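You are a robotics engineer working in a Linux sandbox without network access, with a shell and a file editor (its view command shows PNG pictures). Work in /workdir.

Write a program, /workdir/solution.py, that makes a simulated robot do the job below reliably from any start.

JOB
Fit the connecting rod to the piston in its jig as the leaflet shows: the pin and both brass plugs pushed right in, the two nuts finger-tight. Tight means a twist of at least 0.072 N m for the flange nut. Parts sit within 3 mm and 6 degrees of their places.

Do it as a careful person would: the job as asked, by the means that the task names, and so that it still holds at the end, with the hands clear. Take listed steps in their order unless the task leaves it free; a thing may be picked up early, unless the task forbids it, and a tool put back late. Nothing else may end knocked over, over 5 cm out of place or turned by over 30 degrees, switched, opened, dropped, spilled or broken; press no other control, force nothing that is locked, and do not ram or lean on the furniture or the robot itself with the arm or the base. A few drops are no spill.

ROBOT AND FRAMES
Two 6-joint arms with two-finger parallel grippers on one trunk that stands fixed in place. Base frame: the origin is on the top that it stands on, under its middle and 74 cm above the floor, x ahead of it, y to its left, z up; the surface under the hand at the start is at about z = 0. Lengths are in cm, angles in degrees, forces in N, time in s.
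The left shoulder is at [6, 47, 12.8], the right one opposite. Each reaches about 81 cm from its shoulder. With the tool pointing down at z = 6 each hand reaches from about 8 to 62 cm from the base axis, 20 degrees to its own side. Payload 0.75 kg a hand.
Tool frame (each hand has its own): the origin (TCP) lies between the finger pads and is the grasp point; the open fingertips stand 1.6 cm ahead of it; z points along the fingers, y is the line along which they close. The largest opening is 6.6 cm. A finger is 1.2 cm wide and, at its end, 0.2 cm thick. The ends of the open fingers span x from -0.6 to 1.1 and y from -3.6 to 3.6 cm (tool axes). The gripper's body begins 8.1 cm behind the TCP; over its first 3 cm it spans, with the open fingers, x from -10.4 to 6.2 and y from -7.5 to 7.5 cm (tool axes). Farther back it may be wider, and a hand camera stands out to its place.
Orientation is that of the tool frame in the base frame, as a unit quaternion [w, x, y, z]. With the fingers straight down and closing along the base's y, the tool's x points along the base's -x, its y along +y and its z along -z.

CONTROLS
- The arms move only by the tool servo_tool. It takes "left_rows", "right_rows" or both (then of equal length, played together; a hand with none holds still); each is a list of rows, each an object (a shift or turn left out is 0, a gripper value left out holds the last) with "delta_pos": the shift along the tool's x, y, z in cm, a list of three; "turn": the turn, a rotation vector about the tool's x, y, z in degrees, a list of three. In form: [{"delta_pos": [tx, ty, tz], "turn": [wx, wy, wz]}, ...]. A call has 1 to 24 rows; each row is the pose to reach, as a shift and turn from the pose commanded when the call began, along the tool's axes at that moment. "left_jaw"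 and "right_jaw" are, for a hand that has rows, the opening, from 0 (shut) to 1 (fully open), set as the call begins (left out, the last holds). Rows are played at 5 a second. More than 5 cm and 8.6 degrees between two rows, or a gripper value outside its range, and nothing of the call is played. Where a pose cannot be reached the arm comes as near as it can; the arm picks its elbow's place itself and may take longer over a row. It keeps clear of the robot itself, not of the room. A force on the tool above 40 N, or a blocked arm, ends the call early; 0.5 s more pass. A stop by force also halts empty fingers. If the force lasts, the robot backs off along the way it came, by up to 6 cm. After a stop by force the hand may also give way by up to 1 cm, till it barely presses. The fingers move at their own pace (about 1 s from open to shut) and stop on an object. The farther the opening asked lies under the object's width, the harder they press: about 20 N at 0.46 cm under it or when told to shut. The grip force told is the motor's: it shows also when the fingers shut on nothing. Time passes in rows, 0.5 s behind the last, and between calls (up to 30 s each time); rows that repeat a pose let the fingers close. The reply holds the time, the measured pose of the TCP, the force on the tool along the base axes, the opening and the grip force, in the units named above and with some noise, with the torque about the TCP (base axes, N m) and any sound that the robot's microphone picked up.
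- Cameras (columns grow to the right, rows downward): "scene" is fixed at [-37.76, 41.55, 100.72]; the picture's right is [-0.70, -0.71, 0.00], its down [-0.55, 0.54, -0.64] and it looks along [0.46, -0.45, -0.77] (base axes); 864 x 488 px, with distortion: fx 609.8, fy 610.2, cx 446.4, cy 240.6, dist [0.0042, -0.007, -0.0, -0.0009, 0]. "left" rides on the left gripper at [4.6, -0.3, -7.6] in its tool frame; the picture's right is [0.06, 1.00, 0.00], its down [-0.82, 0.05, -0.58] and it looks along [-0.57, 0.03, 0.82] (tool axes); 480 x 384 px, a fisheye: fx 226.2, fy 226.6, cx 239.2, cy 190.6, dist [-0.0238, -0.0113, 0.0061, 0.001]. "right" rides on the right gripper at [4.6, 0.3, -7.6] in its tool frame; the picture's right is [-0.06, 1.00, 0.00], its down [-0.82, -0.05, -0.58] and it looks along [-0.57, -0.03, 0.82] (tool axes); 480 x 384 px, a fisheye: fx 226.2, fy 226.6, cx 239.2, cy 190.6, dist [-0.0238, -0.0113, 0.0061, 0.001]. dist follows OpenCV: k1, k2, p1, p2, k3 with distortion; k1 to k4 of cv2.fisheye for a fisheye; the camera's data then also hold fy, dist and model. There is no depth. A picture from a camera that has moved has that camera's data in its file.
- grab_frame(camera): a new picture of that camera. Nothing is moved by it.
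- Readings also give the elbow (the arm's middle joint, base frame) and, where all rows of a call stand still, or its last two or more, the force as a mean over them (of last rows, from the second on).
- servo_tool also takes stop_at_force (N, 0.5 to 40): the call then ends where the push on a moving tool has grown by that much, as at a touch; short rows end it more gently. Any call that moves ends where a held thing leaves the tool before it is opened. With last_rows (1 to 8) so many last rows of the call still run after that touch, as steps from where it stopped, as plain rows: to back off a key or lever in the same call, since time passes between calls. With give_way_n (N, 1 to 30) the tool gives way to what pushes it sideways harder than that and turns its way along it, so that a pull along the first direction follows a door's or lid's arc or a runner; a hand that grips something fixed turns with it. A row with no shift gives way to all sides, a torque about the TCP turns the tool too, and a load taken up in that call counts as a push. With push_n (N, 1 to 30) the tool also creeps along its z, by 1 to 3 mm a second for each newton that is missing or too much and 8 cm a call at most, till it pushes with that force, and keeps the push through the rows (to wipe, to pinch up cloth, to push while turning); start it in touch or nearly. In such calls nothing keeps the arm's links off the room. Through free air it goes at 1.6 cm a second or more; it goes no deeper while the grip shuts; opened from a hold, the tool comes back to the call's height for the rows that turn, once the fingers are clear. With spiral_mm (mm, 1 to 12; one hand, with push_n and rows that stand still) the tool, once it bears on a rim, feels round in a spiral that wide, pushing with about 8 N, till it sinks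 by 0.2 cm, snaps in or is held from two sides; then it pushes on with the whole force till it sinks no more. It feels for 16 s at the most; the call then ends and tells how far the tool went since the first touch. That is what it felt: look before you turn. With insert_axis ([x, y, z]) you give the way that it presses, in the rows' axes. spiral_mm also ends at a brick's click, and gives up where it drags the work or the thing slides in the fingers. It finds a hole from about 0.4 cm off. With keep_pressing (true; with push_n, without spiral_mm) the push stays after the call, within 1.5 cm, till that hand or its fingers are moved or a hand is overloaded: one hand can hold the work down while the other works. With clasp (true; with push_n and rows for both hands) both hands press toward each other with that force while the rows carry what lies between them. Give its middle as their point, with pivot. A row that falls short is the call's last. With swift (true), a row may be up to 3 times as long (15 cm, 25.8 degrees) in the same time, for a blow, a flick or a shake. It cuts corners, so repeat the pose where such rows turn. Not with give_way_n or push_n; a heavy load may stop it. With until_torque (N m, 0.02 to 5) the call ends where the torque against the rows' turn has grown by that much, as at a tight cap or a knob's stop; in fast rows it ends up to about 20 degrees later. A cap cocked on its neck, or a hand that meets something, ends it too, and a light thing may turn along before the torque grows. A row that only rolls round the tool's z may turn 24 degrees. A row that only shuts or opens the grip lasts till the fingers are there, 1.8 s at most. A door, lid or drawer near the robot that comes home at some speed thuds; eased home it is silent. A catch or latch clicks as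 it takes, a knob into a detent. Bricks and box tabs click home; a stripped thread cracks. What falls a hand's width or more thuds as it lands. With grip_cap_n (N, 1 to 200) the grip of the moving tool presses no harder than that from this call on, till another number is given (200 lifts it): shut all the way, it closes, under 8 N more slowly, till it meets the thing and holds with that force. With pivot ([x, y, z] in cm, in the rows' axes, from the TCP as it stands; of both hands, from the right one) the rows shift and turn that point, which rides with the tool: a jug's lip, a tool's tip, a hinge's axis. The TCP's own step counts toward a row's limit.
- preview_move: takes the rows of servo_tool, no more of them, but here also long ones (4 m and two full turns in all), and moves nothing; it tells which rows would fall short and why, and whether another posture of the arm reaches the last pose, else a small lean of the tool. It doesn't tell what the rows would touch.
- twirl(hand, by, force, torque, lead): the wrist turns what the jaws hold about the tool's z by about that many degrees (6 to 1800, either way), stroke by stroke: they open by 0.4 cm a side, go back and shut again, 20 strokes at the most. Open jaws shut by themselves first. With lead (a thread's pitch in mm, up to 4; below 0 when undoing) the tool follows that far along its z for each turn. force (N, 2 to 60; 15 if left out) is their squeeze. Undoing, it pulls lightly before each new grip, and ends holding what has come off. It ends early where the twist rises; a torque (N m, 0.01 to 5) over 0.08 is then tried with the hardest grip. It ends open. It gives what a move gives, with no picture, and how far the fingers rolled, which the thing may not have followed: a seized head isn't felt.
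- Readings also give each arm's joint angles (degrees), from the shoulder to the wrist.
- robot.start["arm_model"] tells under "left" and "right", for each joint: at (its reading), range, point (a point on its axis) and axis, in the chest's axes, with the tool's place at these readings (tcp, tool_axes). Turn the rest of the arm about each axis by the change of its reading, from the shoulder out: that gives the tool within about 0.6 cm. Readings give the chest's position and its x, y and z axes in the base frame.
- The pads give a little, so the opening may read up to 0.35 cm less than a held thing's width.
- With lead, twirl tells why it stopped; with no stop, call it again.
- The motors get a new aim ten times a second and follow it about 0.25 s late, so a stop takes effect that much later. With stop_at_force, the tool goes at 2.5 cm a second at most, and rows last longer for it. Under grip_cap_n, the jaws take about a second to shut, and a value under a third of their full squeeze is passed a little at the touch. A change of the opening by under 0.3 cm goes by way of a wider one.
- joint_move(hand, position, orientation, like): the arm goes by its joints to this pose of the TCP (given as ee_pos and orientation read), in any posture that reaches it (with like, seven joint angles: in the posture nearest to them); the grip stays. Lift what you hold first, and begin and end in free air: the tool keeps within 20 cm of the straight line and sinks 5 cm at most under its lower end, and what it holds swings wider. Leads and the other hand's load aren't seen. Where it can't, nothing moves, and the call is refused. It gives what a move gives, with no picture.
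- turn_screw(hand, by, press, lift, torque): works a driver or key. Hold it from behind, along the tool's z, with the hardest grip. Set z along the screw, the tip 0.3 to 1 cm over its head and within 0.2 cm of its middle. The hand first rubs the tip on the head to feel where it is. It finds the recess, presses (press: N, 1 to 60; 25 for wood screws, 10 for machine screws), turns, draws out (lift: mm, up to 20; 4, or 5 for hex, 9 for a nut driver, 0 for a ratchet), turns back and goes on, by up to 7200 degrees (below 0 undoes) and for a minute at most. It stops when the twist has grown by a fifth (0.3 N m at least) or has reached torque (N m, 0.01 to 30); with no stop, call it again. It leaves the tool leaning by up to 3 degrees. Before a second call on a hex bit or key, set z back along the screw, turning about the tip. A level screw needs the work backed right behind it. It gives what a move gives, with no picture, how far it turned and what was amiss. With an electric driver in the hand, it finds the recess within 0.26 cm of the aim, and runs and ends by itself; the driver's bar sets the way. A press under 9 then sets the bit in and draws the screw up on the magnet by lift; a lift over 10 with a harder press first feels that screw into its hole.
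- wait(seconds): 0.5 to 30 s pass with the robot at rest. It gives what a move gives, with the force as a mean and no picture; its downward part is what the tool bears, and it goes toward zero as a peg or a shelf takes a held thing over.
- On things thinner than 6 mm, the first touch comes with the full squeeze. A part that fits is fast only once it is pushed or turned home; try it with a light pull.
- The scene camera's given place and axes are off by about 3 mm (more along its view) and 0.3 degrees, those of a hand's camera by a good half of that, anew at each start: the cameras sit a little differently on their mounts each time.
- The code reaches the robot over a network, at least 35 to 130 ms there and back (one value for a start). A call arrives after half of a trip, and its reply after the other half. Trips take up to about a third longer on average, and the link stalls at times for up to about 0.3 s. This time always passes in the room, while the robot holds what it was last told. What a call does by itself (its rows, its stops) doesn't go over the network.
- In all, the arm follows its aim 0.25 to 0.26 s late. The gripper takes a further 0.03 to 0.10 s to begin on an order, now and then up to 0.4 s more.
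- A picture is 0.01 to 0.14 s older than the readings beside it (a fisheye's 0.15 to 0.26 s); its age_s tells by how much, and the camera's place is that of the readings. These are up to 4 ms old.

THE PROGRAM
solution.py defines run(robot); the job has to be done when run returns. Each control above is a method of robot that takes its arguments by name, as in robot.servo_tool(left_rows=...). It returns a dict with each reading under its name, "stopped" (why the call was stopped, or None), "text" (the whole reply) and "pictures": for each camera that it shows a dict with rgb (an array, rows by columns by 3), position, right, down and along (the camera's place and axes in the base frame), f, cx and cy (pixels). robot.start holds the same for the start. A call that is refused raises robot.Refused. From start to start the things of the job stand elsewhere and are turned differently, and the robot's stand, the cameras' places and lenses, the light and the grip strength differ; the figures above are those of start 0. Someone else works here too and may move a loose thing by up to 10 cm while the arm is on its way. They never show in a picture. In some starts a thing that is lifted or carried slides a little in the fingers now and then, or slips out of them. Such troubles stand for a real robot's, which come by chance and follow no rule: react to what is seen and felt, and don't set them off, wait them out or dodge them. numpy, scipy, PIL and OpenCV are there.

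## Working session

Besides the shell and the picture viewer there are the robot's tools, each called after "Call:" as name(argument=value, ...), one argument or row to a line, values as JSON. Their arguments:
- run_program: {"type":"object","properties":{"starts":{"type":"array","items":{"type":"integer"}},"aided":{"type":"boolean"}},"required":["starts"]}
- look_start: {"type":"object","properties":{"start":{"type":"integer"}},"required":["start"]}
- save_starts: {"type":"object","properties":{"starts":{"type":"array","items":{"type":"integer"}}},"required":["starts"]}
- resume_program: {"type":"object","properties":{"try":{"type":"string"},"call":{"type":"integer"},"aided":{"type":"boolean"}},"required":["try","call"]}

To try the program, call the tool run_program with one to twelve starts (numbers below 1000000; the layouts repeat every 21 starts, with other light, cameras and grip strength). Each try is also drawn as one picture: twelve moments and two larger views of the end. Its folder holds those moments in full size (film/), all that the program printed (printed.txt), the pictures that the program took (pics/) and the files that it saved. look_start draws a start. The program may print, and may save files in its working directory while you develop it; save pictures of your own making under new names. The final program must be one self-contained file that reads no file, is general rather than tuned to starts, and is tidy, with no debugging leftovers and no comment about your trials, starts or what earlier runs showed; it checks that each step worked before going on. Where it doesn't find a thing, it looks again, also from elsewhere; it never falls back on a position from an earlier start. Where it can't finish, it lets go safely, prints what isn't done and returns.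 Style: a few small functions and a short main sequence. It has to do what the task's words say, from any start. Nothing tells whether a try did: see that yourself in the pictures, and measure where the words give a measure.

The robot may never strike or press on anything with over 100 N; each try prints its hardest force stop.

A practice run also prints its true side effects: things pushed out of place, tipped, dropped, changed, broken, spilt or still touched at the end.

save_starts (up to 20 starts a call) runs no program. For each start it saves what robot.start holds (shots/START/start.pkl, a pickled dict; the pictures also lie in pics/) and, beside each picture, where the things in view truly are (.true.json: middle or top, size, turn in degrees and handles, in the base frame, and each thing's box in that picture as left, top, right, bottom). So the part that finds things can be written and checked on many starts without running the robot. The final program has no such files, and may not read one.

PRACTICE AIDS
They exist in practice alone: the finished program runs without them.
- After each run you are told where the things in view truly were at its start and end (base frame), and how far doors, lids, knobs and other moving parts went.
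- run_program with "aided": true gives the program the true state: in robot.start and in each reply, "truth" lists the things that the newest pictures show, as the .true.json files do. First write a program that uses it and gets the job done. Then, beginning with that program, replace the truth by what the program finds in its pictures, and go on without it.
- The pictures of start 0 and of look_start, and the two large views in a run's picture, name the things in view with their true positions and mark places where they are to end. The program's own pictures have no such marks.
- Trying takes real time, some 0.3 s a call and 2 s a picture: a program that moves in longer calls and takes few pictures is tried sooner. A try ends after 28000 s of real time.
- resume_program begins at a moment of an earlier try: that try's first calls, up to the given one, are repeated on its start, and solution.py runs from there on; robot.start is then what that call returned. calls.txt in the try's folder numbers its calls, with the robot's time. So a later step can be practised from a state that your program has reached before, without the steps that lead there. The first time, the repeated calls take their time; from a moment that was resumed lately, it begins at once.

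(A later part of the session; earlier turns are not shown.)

```bash
cd /workdir && wc -l src/*.py dev.py && cat src/a_geometry.py src/b_shapes.py src/c_pictures.py
```

```text
   88 src/a_geometry.py
  140 src/b_shapes.py
  199 src/c_pictures.py
  149 src/d_arm.py
   53 src/e_calibration.py
  189 src/f_bench.py
   92 src/g_parts.py
  132 src/h_station.py
   65 src/i_finding.py
  210 src/j_handling.py
  172 src/k_steps.py
   81 dev.py
 1570 total
"""Fit a connecting rod to a piston in its jig. Lengths are in cm, angles in degrees."""
from contextlib import suppress
from dataclasses import dataclass
from functools import lru_cache
from itertools import product
from operator import itemgetter

import cv2
import numpy as np
from numpy.linalg import inv, norm
from scipy.optimize import least_squares
from scipy.spatial.transform import Rotation

cv2.setNumThreads(1)
RANK = itemgetter(0)


def note(*words):
    pass


class Trouble(Exception):
    """A step did not go as planned."""


class Lost(Exception):
    """The job cannot be finished."""


# ---------------------------------------------------------------- poses

def axis_turn(axis, angle):
    c, s = np.cos(np.radians(angle)), np.sin(np.radians(angle))
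    j, k = (axis + 1) % 3, (axis + 2) % 3
    T = np.eye(4)
    T[j, j], T[k, k], T[k, j], T[j, k] = c, c, s, -s
    return T


def Rx(angle):
    return axis_turn(0, angle)


def Ry(angle):
    return axis_turn(1, angle)


def Rz(angle):
    return axis_turn(2, angle)


def at(x=0.0, y=0.0, z=0.0):
    return np.array([[1.0, 0, 0, x], [0, 1, 0, y], [0, 0, 1, z], [0, 0, 0, 1]])


def pose(six):
    """The pose given by a shift and a rotation vector."""
    T = at(*six[:3])
    T[:3, :3] = cv2.Rodrigues(np.radians(np.asarray(six[3:], float)))[0]
    return T


def six(T):
    return np.r_[T[:3, 3], np.degrees(Rotation.from_matrix(T[:3, :3]).as_rotvec())]


def apply(T, points):
    return np.asarray(points, float) @ T[:3, :3].T + T[:3, 3]


def unit(v):
    return v / (norm(v, axis=-1, keepdims=True) + 1e-12)


def heading(v):
    return np.degrees(np.arctan2(v[1], v[0]))


def line(start, end, step=3.0):
    """Poses along the straight way from start to end."""
    d = six(inv(start) @ end)
    count = int(max(norm(d[:3]) / step, norm(d[3:]) / 8.4)) + 1
    return [start @ pose(d * (i + 1) / count) for i in range(count)]


DOWN = Ry(180)


# ---------------------------------------------------------------- shapes of the things

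BORE, SPLIT, CAP_HEIGHT, STUD_Y, PITCH = 7.2, 17.2, 2.25, 2.55, 0.125


def loft(loops, ends=True):
    """Triangles through closed loops, counter-clockwise about the way they advance."""
    loops = np.asarray(loops, float)
    k, m, _ = loops.shape
    corners = np.vstack([loops.reshape(-1, 3), loops[0].mean(0), loops[-1].mean(0)])
    faces = []
    for a in range(m):
        b = (a + 1) % m
        for i in range(0, (k - 1) * m, m):
            faces += [(i + a, i + b, i + m + b), (i + a, i + m + b, i + m + a)]
        if ends:
            faces += [(k * m, b, a), (k * m + 1, k * m - m + a, k * m - m + b)]
    return corners[np.array(faces)]


def circle(radius, z=0.0, sides=24):
    a = np.arange(sides) * 2 * np.pi / sides
    return np.c_[radius * np.cos(a), radius * np.sin(a), np.full(sides, z)]


def lathe(profile, sides=24, ends=True):
    return loft([circle(r, z, sides) for r, z in profile], ends)


def tube(inner, outer, z0, z1):
    return lathe([(inner, z0), (outer, z0), (outer, z1), (inner, z1), (inner, z0)], ends=False)


def prism(outline, z0, z1):
    return loft([np.c_[outline, np.full(len(outline), z)] for z in (z0, z1)])


def taper(*levels):
    """A solid through rectangles, each given as (x0, x1, y0, y1, z)."""
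    return loft([[(a, c, z), (b, c, z), (b, d, z), (a, d, z)] for a, b, c, d, z in levels])


def box(x0, x1, y0, y1, z0, z1):
    return taper((x0, x1, y0, y1, z0), (x0, x1, y0, y1, z1))


def plate(half_x, half_y, height, corner=0.6):
    a = np.radians([q * 90 + k * 22.5 for q in range(4) for k in range(5)])
    centres = np.repeat([(1, 1), (-1, 1), (-1, -1), (1, -1)], 5, 0) * [half_x - corner, half_y - corner]
    return prism(centres + corner * np.c_[np.cos(a), np.sin(a)], 0, height)


def arc(inner, outer, z0, z1, start, end):
    section = [(inner, 0, z0), (inner, 0, z1), (outer, 0, z1), (outer, 0, z0)]
    return loft([apply(Rz(a), section) for a in np.linspace(start, end, 13)])


def saddle(half, ys, lows, highs):
    return loft([[(-half, y, a), (-half, y, b), (half, y, b), (half, y, a)] for y, a, b in zip(ys, lows, highs)])


def moved(T, solids):
    return [apply(T, solid) for solid in solids]


def paired(*solids):
    return [*solids, *moved(Rz(180), solids)]


def posts(foot, top):
    """Two posts with the pockets that take the ears of the rod."""
    return paired(box(-0.7, 0.7, 3.16, 4.3, foot, top - 2), box(-1.49, 1.49, 3.07, 4.31, top - 2, top - 1.2),
                  box(-1.49, 1.49, 3.55, 4.31, top - 1.2, top), box(1.25, 1.49, 3.07, 3.55, top - 1.2, top),
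                  box(-1.49, -1.25, 3.07, 3.55, top - 1.2, top))


class Shape:
    """Solids, with sample points on the edges that a picture may show."""

    def __init__(self, solids, step=0.25):
        self.solids, self.faces = solids, np.vstack(solids)
        rows = []
        for solid in solids:
            normals = unit(np.cross(solid[:, 1] - solid[:, 0], solid[:, 2] - solid[:, 0]))
            unpaired = {}
            for face, normal in zip(solid.round(5), normals):
                for a, b in zip(face, np.roll(face, -1, 0)):
                    other = unpaired.pop((*b, *a), None)
                    if other is None:
                        unpaired[(*a, *b)] = normal
                    elif normal @ other < 0.9995:
                        n = int(norm(b - a) / step) + 1
                        rows += [(a + (b - a) * (i + 0.5) / n, (b - a) / n, normal, other) for i in range(n)]
        self.points, self.along, self.left, self.right = np.moveaxis(np.array(rows), 1, 0)
        self.sharp = (self.left * self.right).sum(1) < 0.75


def spindle(*profile, ends=True):
    """The shape of a part that is turned about x."""
    return Shape(moved(Ry(90), [lathe(profile, ends=ends)]), 0.2)


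def piston_solids():
    """What stands out of the jig: x runs along the pin, the origin is on the bench."""
    y = np.linspace(-1.4, 1.4, 5)
    boss = prism([*zip(np.sqrt(2.9 ** 2 - y * y), y), (1.04, 1.4), (1.04, -1.4)], 5.8, 8.7)
    mouth = apply(at(z=BORE) @ Ry(90), lathe([(0.83, 2), (0.83, 2.87)]))
    return paired(boss, mouth, arc(2.55, 2.9, 5.8, 9.4, 28.9, 151.1))


def jig_solids():
    bolts = [apply(at(5.5, side), lathe([(0.69, 1), (0.69, 1.69)], 12)) for side in (5.5, -5.5)]
    return [plate(6.6, 6.6, 1), lathe([(3.39, 1), (3.39, 5.8)], 32), *posts(1, 16.3), *paired(*bolts), *piston_solids()]


def rod_solids():
    """The origin is the centre of the big end, the studs point along z."""
    a = np.linspace(np.pi, 0, 13)
    big_end = saddle(0.95, [-3.5, *1.55 * np.cos(a), 3.5], np.full(15, -2.1), [0, *-1.55 * np.sin(a), 0])
    shank = taper(*[(-0.45, 0.45, -w, w, z) for w, z in ((0.57, -9), (0.73, -3.7), (1.35, -2.1))])
    return [big_end, shank, apply(at(z=-10) @ Ry(90), tube(0.81, 1.23, -0.83, 0.83)),
            *paired(apply(at(y=2.55), lathe([(0.35, 0), (0.35, 3.3)], 16)))]


def cap_solids():
    a = np.linspace(np.pi, 0, 13)
    y = np.r_[-1.82, 1.45 * np.cos(a), 1.82]
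    return [saddle(0.85, y, np.r_[0, 1.45 * np.sin(a), 0], 2.27 - 0.09 * y * y),
            *paired(box(-0.92, 0.92, 1.82, 3.5, 0, 2.25), apply(at(y=2.55), lathe([(0.46, -0.01), (0.46, 2.26)], 12)))]


def finger_solids(gap):
    return paired(apply(at(y=gap / 2), taper((-1.5, 1.5, 0, 3.4, -7.3), (-2.9, 2.7, 0.5, 3.1, -5.3),
                                             (-2.17, 1.92, 0.4, 2.63, -4), (-0.17, 0.8, 0, 0.22, 1.6))))


JIG, PISTON = Shape(jig_solids(), 0.4), Shape(piston_solids(), 0.15)
HOLDER = Shape(moved(at(z=-13), [plate(4.5, 4.8, 1.12), *posts(1.12, 12.1)]), 0.35)


# ---------------------------------------------------------------- pictures

SWEEP = 32


class Picture:
    """A hand camera's picture. Its place follows the arm's calibration as that improves."""

    def __init__(self, data, arm):
        self.rgb, self.arm, self.joints, self.gap = data["rgb"], arm, arm.joints, arm.gap
        self.focal, self.centre = np.array([data["f"], data["fy"]]), np.array([data["cx"], data["cy"]])
        self.lens = [*data["dist"][::-1], 1]

    @property
    def tool(self):
        return self.arm.tool_at(self.joints)

    @property
    def camera(self):
        return self.tool @ self.arm.mount

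    def project(self, X):
        """The pixels of points given in the camera's frame."""
        r = np.hypot(X[..., :1], X[..., 1:2]) + 1e-9
        angle = np.arctan2(r, X[..., 2:])
        return self.centre + self.focal * X[..., :2] * angle * np.polyval(self.lens, angle ** 2) / r

    def pixels(self, points):
        return self.project(apply(inv(self.camera), points))

    def inside(self, pixels):
        return (abs(pixels - self.centre) < [232, 184]).all(-1) & (norm(pixels - self.centre, axis=-1) < 232)

    def outline(self, shape, T, others=()):
        """The visible edge points of a shape at T: their indices, pixels, normals and lengths."""
        to_camera = inv(self.camera)
        X, eye = apply(to_camera @ T, shape.points), (inv(T) @ self.camera)[:3, 3] - shape.points
        left, right, pixels = (shape.left * eye).sum(1) > 0, (shape.right * eye).sum(1) > 0, self.project(X)
        i = np.flatnonzero(((left != right) | (left & shape.sharp)) & self.inside(pixels))
        screens = [apply(to_camera @ T, shape.faces), *moved(inv(self.arm.mount), finger_solids(self.gap)),
                   *moved(to_camera, others)]
        i = i[~hidden(X[i], np.vstack(screens))]
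        step = 100 * (self.project(X[i] + 0.01 * shape.along[i] @ (to_camera @ T)[:3, :3].T) - pixels[i])
        return i, pixels[i], unit(step)[:, ::-1] * [-1, 1], np.minimum(norm(step, axis=1), 4)

    def silhouette(self, shape, T):
        mask = np.zeros(self.rgb.shape[:2], np.uint8)
        for corners in np.round(16 * self.pixels(apply(T, shape.faces))).astype(np.int32):
            cv2.fillConvexPoly(mask, corners, 1, shift=4)
        return mask

    @lru_cache(maxsize=4)
    def tones(self):
        """Redness, blueness and brightness against those of the green bench; NaN where the fingers are."""
        clear = cv2.circle(np.zeros(self.rgb.shape[:2], np.uint8), self.centre.astype(int), 226, 1, -1)
        for solid in moved(inv(self.arm.mount), finger_solids(self.gap)):
            rim = np.linspace(solid, np.roll(solid, 1, 1), 5).reshape(-1, 3)
            cv2.fillConvexPoly(clear, cv2.convexHull(self.project(rim).astype(np.int32)), 0)
        red, green, blue = cv2.split(np.log(cv2.GaussianBlur(self.rgb.astype(np.float32), (0, 0), 0.7) + 4))
        tones = np.dstack([red - green, blue - green, green])
        tones[cv2.erode(clear, np.ones((3, 3))) == 0] = np.nan
        bench = tones[(tones[..., 0] + tones[..., 1] < -0.2) & (green > 3.7)]
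        return tones - np.median(bench, 0) if len(bench) else tones

    def sample(self, image, points):
        """The values of an image of this picture's size at rows of points."""
        return cv2.remap(image, np.float32(self.pixels(points)), None, cv2.INTER_NEAREST, borderValue=[np.nan] * 3)

    @lru_cache(maxsize=4)
    def gradients(self):
        smooth = cv2.GaussianBlur(self.rgb.astype(np.float32), (0, 0), 0.6)
        return cv2.Sobel(smooth, -1, 1, 0, scale=1 / 8), cv2.Sobel(smooth, -1, 0, 1, scale=1 / 8)

    def edges_near(self, pixels, normals, reach):
        """The nearest strong edge along each normal, and the trust in it (0 to 1)."""
        offsets = np.arange(-reach - 0.5, reach + 0.6, 0.5)
        spots = (pixels[:, None] + offsets[:, None] * normals[:, None]).astype(np.float32)
        gx, gy = (cv2.remap(g, spots, None, cv2.INTER_CUBIC) for g in self.gradients())
        nx, ny = normals.T[:, :, None, None]
        g = np.maximum(norm(gx * nx + gy * ny, axis=2) - 0.7 * norm(gy * nx - gx * ny, axis=2), 0)
        peak = (g[:, 1:-1] > g[:, :-2]) & (g[:, 1:-1] >= g[:, 2:]) & (g[:, 1:-1] > 1.5)
        j = (peak * np.sqrt(g[:, 1:-1]) * np.exp(-(offsets[1:-1] / reach) ** 2)).argmax(1)
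        rows = np.arange(len(j))
        a, b, c, found = g[rows, j], g[rows, j + 1], g[rows, j + 2], peak[rows, j]
        shift = offsets[j + 1] + found * 0.25 * (a - c) / np.minimum(a - 2 * b + c, -1e-6)
        return pixels + shift[:, None] * normals, found * b / (b + 5)

    @lru_cache(maxsize=3)
    def edge_fields(self):
        """The strength of edges (0 to 1) across each of eight directions."""
        gx, gy = self.gradients()
        strengths = [np.maximum(norm(gx * c + gy * s, axis=2) - norm(gy * c - gx * s, axis=2), 0)
                     for c, s, _ in np.float32(circle(1, sides=16)[:8])]
        return np.array([np.pad(cv2.GaussianBlur(g / (g + 5), (0, 0), 1), SWEEP) for g in strengths])

    def votes(self, shape, T, shifts, others):
        """How much of a shape's outline meets edges after each of some shifts, and how long that outline is.

        For many shifts the outline is taken to keep its form.
        """
        i, pixels, normals, lengths = self.outline(shape, T, others)
        directions = np.round(np.arctan2(normals[:, 1], normals[:, 0]) * 8 / np.pi).astype(int) % 8
        fields, size = self.edge_fields(), 2 * SWEEP + 1
        if len(shifts) < 600:
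            spots = np.clip(self.pixels(apply(T, shape.points[i]) + shifts[:, None]), 0, [479, 383])
            u, v = spots.round().astype(int).T + SWEEP
            return lengths @ fields[directions[:, None], v, u], lengths.sum()
        votes = np.zeros((size, size), np.float32)
        for k, (u, v), length in zip(directions, pixels.round().astype(int), np.float32(lengths)):
            votes += length * fields[k][v:v + size, u:u + size]
        middle = apply(T, shape.points.mean(0))
        u, v = np.clip(self.pixels(middle + shifts) - self.pixels(middle), -SWEEP, SWEEP).round().astype(int).T
        return votes[v + SWEEP, u + SWEEP], lengths.sum()


def hidden(X, faces):
    """Which points lie behind a triangle, all in a camera's frame."""
    a, b, c = np.moveaxis(faces, 1, 0)
    normal = np.cross(b - a, c - a)
    depth = (normal * a).sum(1)
    a, b, c, normal, depth = (v[depth < -1e-9] for v in (a, b, c, normal, depth))
    X = X - 0.06 * unit(X)
    return ((X @ np.cross(a, b).T <= 0) & (X @ np.cross(b, c).T <= 0) & (X @ np.cross(c, a).T <= 0)
            & (X @ normal.T < depth)).any(1)


def search(pictures, shape, poses, shifts, others=()):
    """Each pose, shifted to where the shape's outline best meets the pictures' edges; the best come first."""
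    results = []
    for T in poses:
        votes, lengths = zip(*[picture.votes(shape, T, shifts, others) for picture in pictures])
        scores = sum(votes) / (sum(lengths) + 30)
        results.append((scores.max(), at(*shifts[scores.argmax()]) @ T))
    return [T for _, T in sorted(results, key=RANK, reverse=True)]


def robust_step(residuals, x, spread, scale):
    """Refine x against pixel residuals and a prior about zero; also gives the information on x."""
    r = residuals(x)
    J = np.array([residuals(x + d) - r for d in 1e-4 * np.eye(len(x))]).T / 1e-4
    prior, step = np.diag(1 / np.square(spread)), np.zeros(len(x))
    for _ in range(6):
        weighted = J.T / (1 + ((r + J @ step) / scale) ** 2)
        step = -np.linalg.solve(weighted @ J + prior, weighted @ r + prior @ x)
    return x + step, weighted @ J


def fit(pictures, shape, T, spread, reaches=(6, 4, 3, 2, 2), others=(), axes=None):
    """Lay a shape's outline on the pictures' edges, starting at T and free by spread along its own or given axes.

    Gives the pose, how well the outline is borne out (0 to 1) and the information on the pose.
    """
    frame = T.copy()
    frame[:3, :3] = (T if axes is None else axes)[:3, :3]
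    rest = inv(frame) @ T
    x, score, information = np.zeros(6), 0, np.zeros((6, 6))
    for reach in reaches:
        matches, support, total = [], 0, 30
        for picture in pictures:
            i, pixels, normals, lengths = picture.outline(shape, frame @ pose(x) @ rest, others)
            if len(i):
                found, trust = picture.edges_near(pixels, normals, reach)
                weights = normals * np.sqrt(lengths * trust / 2)[:, None]
                matches.append((picture, inv(picture.camera) @ frame, apply(rest, shape.points[i]), found, weights))
                support += lengths * trust @ np.exp(-((found - pixels) ** 2).sum(1) / 1.5)
                total += lengths.sum()
        if not matches:
            break
        score = support / total
        x, information = robust_step(lambda x: np.concatenate([
            ((picture.project(apply(seen @ pose(x), points)) - found) * weights).sum(1)
            for picture, seen, points, found, weights in matches]), x, spread, reach / 5)
    return frame @ pose(x) @ rest, score, information


def find_mount(pictures):
    """Where the camera really sits on the hand, from the outline of the open fingers."""
    first = pictures[0]
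    corners = np.array([[-2.17, 0.55, -4], [-0.17, 0, 1.6], [0.8, 0, 1.6], [0.8, 0.22, 1.6], [1.92, 2.63, -4]])
    corners[:, 1] += np.mean([picture.gap for picture in pictures]) / 2
    runs = [(0, np.linspace(0.02, 0.95, 24)), (1, np.linspace(0.15, 0.85, 10)), (3, np.linspace(0.03, 0.6, 16))]
    points = np.array([[corners[i] + (corners[i + 1] - corners[i]) * (t + dt) for i, ts in runs for t in ts]
                       for dt in (0, 0.001)])
    points = np.concatenate([points, points * [1, -1, 1]], 1)

    def pixels(x):
        return first.project(apply(inv(first.arm.mount @ pose(x)), points))

    x = np.zeros(6)
    for reach in (12, 8, 6, 4, 3, 2, 2):
        here, ahead = pixels(x)
        normals = unit(ahead - here)[:, ::-1] * [-1, 1]
        found, trust = map(np.array, zip(*[picture.edges_near(here, normals, reach) for picture in pictures]))
        weights = np.sqrt(trust / len(pictures))
        x, _ = robust_step(lambda x: (weights * ((pixels(x)[0] - found) * normals).sum(-1)).ravel(),
                           x, [0.15] * 3 + [0.2] * 3, reach / 4)
    return first.arm.mount @ pose(x)
```

```bash
cd /workdir && cat src/d_arm.py src/e_calibration.py
```

```text
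# ---------------------------------------------------------------- arms

LOWEST, HIGHEST = np.array([-170, -100, 24, -165, 10, -170]), np.array([170, 67, 176, 165, 123, 170])
UPPER_ARM, FOREARM, HAND, OPEN = np.hypot(6, 30), 30.0, 19.97, 6.6
RUN_UP = np.array([0.9, 1.5, 1.1, 0.8, 0.8, 0.8])
MOUNTS = {"left": pose([4.6, -0.3, -7.6, -28.05, -26.51, 83.67]), "right": pose([4.6, 0.3, -7.6, -26.87, -28.5, 90.25])}


def forward(q):
    """The tool's pose seen from the shoulder."""
    return (Rz(q[0]) @ Ry(q[1]) @ at(6, 0, 30) @ Ry(q[2] - 90) @ at(FOREARM)
            @ Rx(q[3]) @ Ry(q[4]) @ Rx(q[5]) @ at(HAND) @ Ry(90))


def inverse(T):
    """The joint angles for a tool pose seen from the shoulder; the arm is stretched if it is too far."""
    x, y, z = T[:3, 3] - HAND * T[:3, 2]
    d = np.clip(norm([x, y, z]), 2, UPPER_ARM + FOREARM - 1e-6)
    waist, rise = heading((x, y)), heading((np.hypot(x, y), z))
    upper = rise + np.degrees(np.arccos((UPPER_ARM ** 2 + d * d - FOREARM ** 2) / (2 * UPPER_ARM * d)))
    fore = rise - np.degrees(np.arccos((FOREARM ** 2 + d * d - UPPER_ARM ** 2) / (2 * FOREARM * d)))
    shoulder = heading((6, 30)) - upper
    M = Ry(fore) @ Rz(-waist) @ T @ Ry(-90)
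    return np.array([waist, shoulder, 90 - fore - shoulder, heading((-M[2, 0], M[1, 0])),
                     np.degrees(np.arccos(np.clip(M[0, 0], -1, 1))), heading((M[0, 2], M[0, 1]))])


class Arm:
    """One arm, moved in true poses: its readings are corrected by what it has seen of the jig."""

    def __init__(self, robot, name):
        self.robot, self.name, self.side = robot, name, 1 if name == "left" else -1
        self.shoulder, self.mount = at(6, 47 * self.side, 12.79), MOUNTS[name]
        self.error, self.shunned, self.trail = np.zeros(12), [], []
        self.reply = robot.start
        self.sent = self.reading

    @property
    def reading(self):
        w, x, y, z = self.reply[self.name + "_orientation"]
        return pose([*self.reply[self.name + "_ee_pos"], *Rotation.from_quat([x, y, z, w]).as_rotvec(degrees=True)])

    @property
    def joints(self):
        return inverse(inv(self.shoulder) @ self.reading)

    @property
    def gap(self):
        return self.reply[self.name + "_gripper_width"]

    @property
    def tool(self):
        return self.tool_at(self.joints)

    def tool_at(self, q):
        return self.shoulder @ pose(self.error[6:]) @ forward(q + self.error[:6])

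    def joints_for(self, T):
        return inverse(inv(self.shoulder @ pose(self.error[6:])) @ T) - self.error[:6]

    def strain(self, T):
        """How near a pose is to the arm's limits, or to a pose that has failed; infinite where it is out of reach."""
        q = self.joints_for(T)
        slack = np.minimum(q - LOWEST, HIGHEST - q)
        if slack.min() < 0 or norm((T[:3, 3] - HAND * T[:3, 2] - self.shoulder[:3, 3])[:2]) < 13:
            return np.inf
        failures = sum(norm((T - S)[:3] * [8, 8, 8, 1]) < 2.5 for S in self.shunned)
        return (np.maximum([15, 15, 20, 15, 12, 15] - slack, 0) ** 2).sum() / 50 + 20 * failures

    @property
    def aim(self):
        """The true pose that the last command stands for."""
        return self.tool_at(inverse(inv(self.shoulder) @ self.sent))

    def play(self, steps, gap=None, **options):
        """Play shifts and turns from the last command as rows. Tells whether a twist that was waited for has come."""
        if gap is not None:
            options[self.name + "_jaw"] = float(np.clip(gap / OPEN, 0, 1))
        options[self.name + "_rows"] = [{"delta_pos": list(d[:3]), "turn": list(d[3:])} for d in steps]
        self.reply = self.robot.servo_tool(**options)
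        done = not self.reply["stopped"] and "out of reach" not in self.reply["text"]
        self.sent = self.sent @ pose(steps[-1]) if done else self.reading
        if not done and "until_torque" not in options:
            raise Trouble(f"the {self.name} arm was stopped: {self.reply['stopped'] or 'out of reach'}")
        return not done

    def follow(self, path, gap=None, **options):
        commands = [self.sent] + [self.shoulder @ forward(self.joints_for(T)) for T in path]
        rows = [T for a, b in zip(commands, commands[1:]) for T in line(a, b, 4.8)]
        return any(self.play([six(inv(self.sent) @ T) for T in rows[first:first + 24]], gap, **options)
                   for first in range(0, len(rows), 24))

    def roll(self, angle, **options):
        angles = [*np.linspace(0, angle, int(abs(angle) / 22) + 2)[1:], angle]
        return self.play([[0, 0, 0, 0, 0, float(a)] for a in angles], **options)

    def move(self, T, step=3.0, hold=1, **options):
        return self.follow(line(self.aim, T, step) + [T] * hold, **options)

    def swing(self, start, end):
        """Poses from start to end along which every joint turns evenly."""
        a, b = self.joints_for(start), self.joints_for(end)
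        coarse = [self.tool_at(q) for q in np.linspace(a, b, 9)]
        steps = np.array([six(inv(A) @ B) for A, B in zip(coarse, coarse[1:])])
        count = int(8 * max(norm(steps[:, :3], axis=1).max() / 4, norm(steps[:, 3:], axis=1).max() / 8)) + 1
        return [self.tool_at(q) for q in np.linspace(a, b, count + 1)[1:]]

    def settle(self, T, point, way, tolerance=0.07, tries=5):
        """Come precisely to T, judged at a point of the tool, ready to go on along a way.

        Friction leaves each joint short of its aim, but alike after a like run-up: the miss is learned and made up for.
        """
        aim, centre = T, at(*point)
        trend = self.joints_for(at(*way) @ T) - self.joints_for(T)
        run_up = np.clip(1.2 * trend, -5, 5) + np.sign(trend) * RUN_UP
        for attempt in range(tries):
            q = self.joints_for(aim)
            path = [self.tool_at(q - run_up * part) for part in (1, 1, 0.7, 0.4, 0.2, 0.08, 0, 0, 0)]
            self.follow(line(self.aim, path[0]) + path[1:])
            miss = six(inv(self.tool @ centre) @ T @ centre)
            shift = T[:3, :3] @ miss[:3]
            note("settle", shift, miss[3:])
            if norm(np.cross(shift, way)) < tolerance and abs(shift @ way) < 0.25 and norm(miss[3:]) < 0.8:
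                return
            aim = aim @ centre @ pose(miss * (0.7 if attempt else 1)) @ inv(centre)

    def advance(self, T, point, way, lead=0.5):
        """Go straight on till a point of the tool is as far along the way as it is at T; gives what is still missing.

        The command is never more than a small lead ahead, so the tool presses only lightly on what stops it.
        """
        start, origin = self.aim, apply(self.tool, point)
        distance, asked, done = (apply(T, point) - origin) @ way, 0, 0
        while distance - done > 0.06:
            asked, before = min(asked + distance - done, done + lead), done
            self.move(at(*(asked * way)) @ start, 0.3)
            done = (apply(self.tool, point) - origin) @ way
            note("advance", asked, apply(T, point) - apply(self.tool, point), self.reply[self.name + "_force"])
            if done - before < 0.05 and asked - done > lead - 0.1:
                break
        return distance - done

    def grip(self, gap, **options):
        self.follow([self.aim] * 3, gap, **options)

    def look(self):
        return Picture(self.robot.grab_frame(camera=self.name)["pictures"][self.name], self)


# ---------------------------------------------------------------- calibration on the jig

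ARM_SPREAD = np.array([1, 1, 1, 3, 2.5, 3, 0.2, 0.2, 0.2, 0.3, 0.3, 0.3])


class Calibration:
    """The jig's place and the arms' errors, solved together from all sightings of the jig."""

    def __init__(self, arms, jig):
        self.arms, self.rough, self.jig = arms, jig, jig
        self.sightings = []

    def residuals(self, x):
        self.jig = self.rough @ at(x[0], x[1]) @ Rz(x[2])
        self.arms[0].error, self.arms[1].error = x[3:15], x[15:]
        misses = [weight @ six(inv(arm.tool_at(q) @ seen) @ self.jig) for arm, q, seen, weight in self.sightings]
        return np.concatenate([x[3:] / np.tile(ARM_SPREAD, 2), *[m / (1 + m @ m / 25) ** 0.25 for m in misses]])

    def add(self, picture, T, score, information):
        note("sighting", score, six(T))
        turn = Rz(180 * (T[:3, 0] @ self.rough[:3, 0] < 0))
        doubt = 2 * inv(information + 1e-3 * np.eye(6)) + np.diag([0.02] * 3 + [0.05] * 3) ** 2
        weight = np.linalg.cholesky(inv(doubt)).T @ np.kron(np.eye(2), turn[:3, :3])
        if score > 0.45:
            self.sightings.append((picture.arm, picture.joints, inv(picture.tool) @ T @ turn, weight))

    def solve(self):
        if min(sum(arm is sighting[0] for sighting in self.sightings) for arm in self.arms) < 2:
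            raise Trouble("the jig was not seen well enough")
        self.residuals(least_squares(self.residuals, np.zeros(27), max_nfev=15, ftol=1e-3).x)

    def refine(self, pictures):
        """Solve, fit the jig in all pictures anew from there, and solve again. Gives the jig's pose."""
        self.solve()
        self.sightings = []
        for picture in pictures:
            self.add(picture, *fit([picture], JIG, self.jig, [2, 2, 2, 4, 4, 4], (6, 4, 3, 2, 2)))
        self.solve()
        return self.jig


def sight(pictures, shape, guesses, count, spread=(2, 2, 2, 4, 4, 4)):
    """The best fit of a large thing that stands within some centimetres of one of the guesses."""
    starts = search(pictures, shape, guesses, lattice(-4, 4, -4, 4, 0, 0, 0.12))[:count]
    return max([fit(pictures, shape, T, spread, (8, 6, 4, 3, 2, 2)) for T in starts], key=itemgetter(1))


def view(target, azimuth, elevation, distance, off_centre=25):
    """The tool pose from which the camera sees a target in the clear part of its picture."""
    camera = at(*target) @ Rz(azimuth) @ Ry(elevation) @ at(-distance)
    return camera @ Ry(90 + off_centre) @ at(-4.6, 0, 7.6)
```

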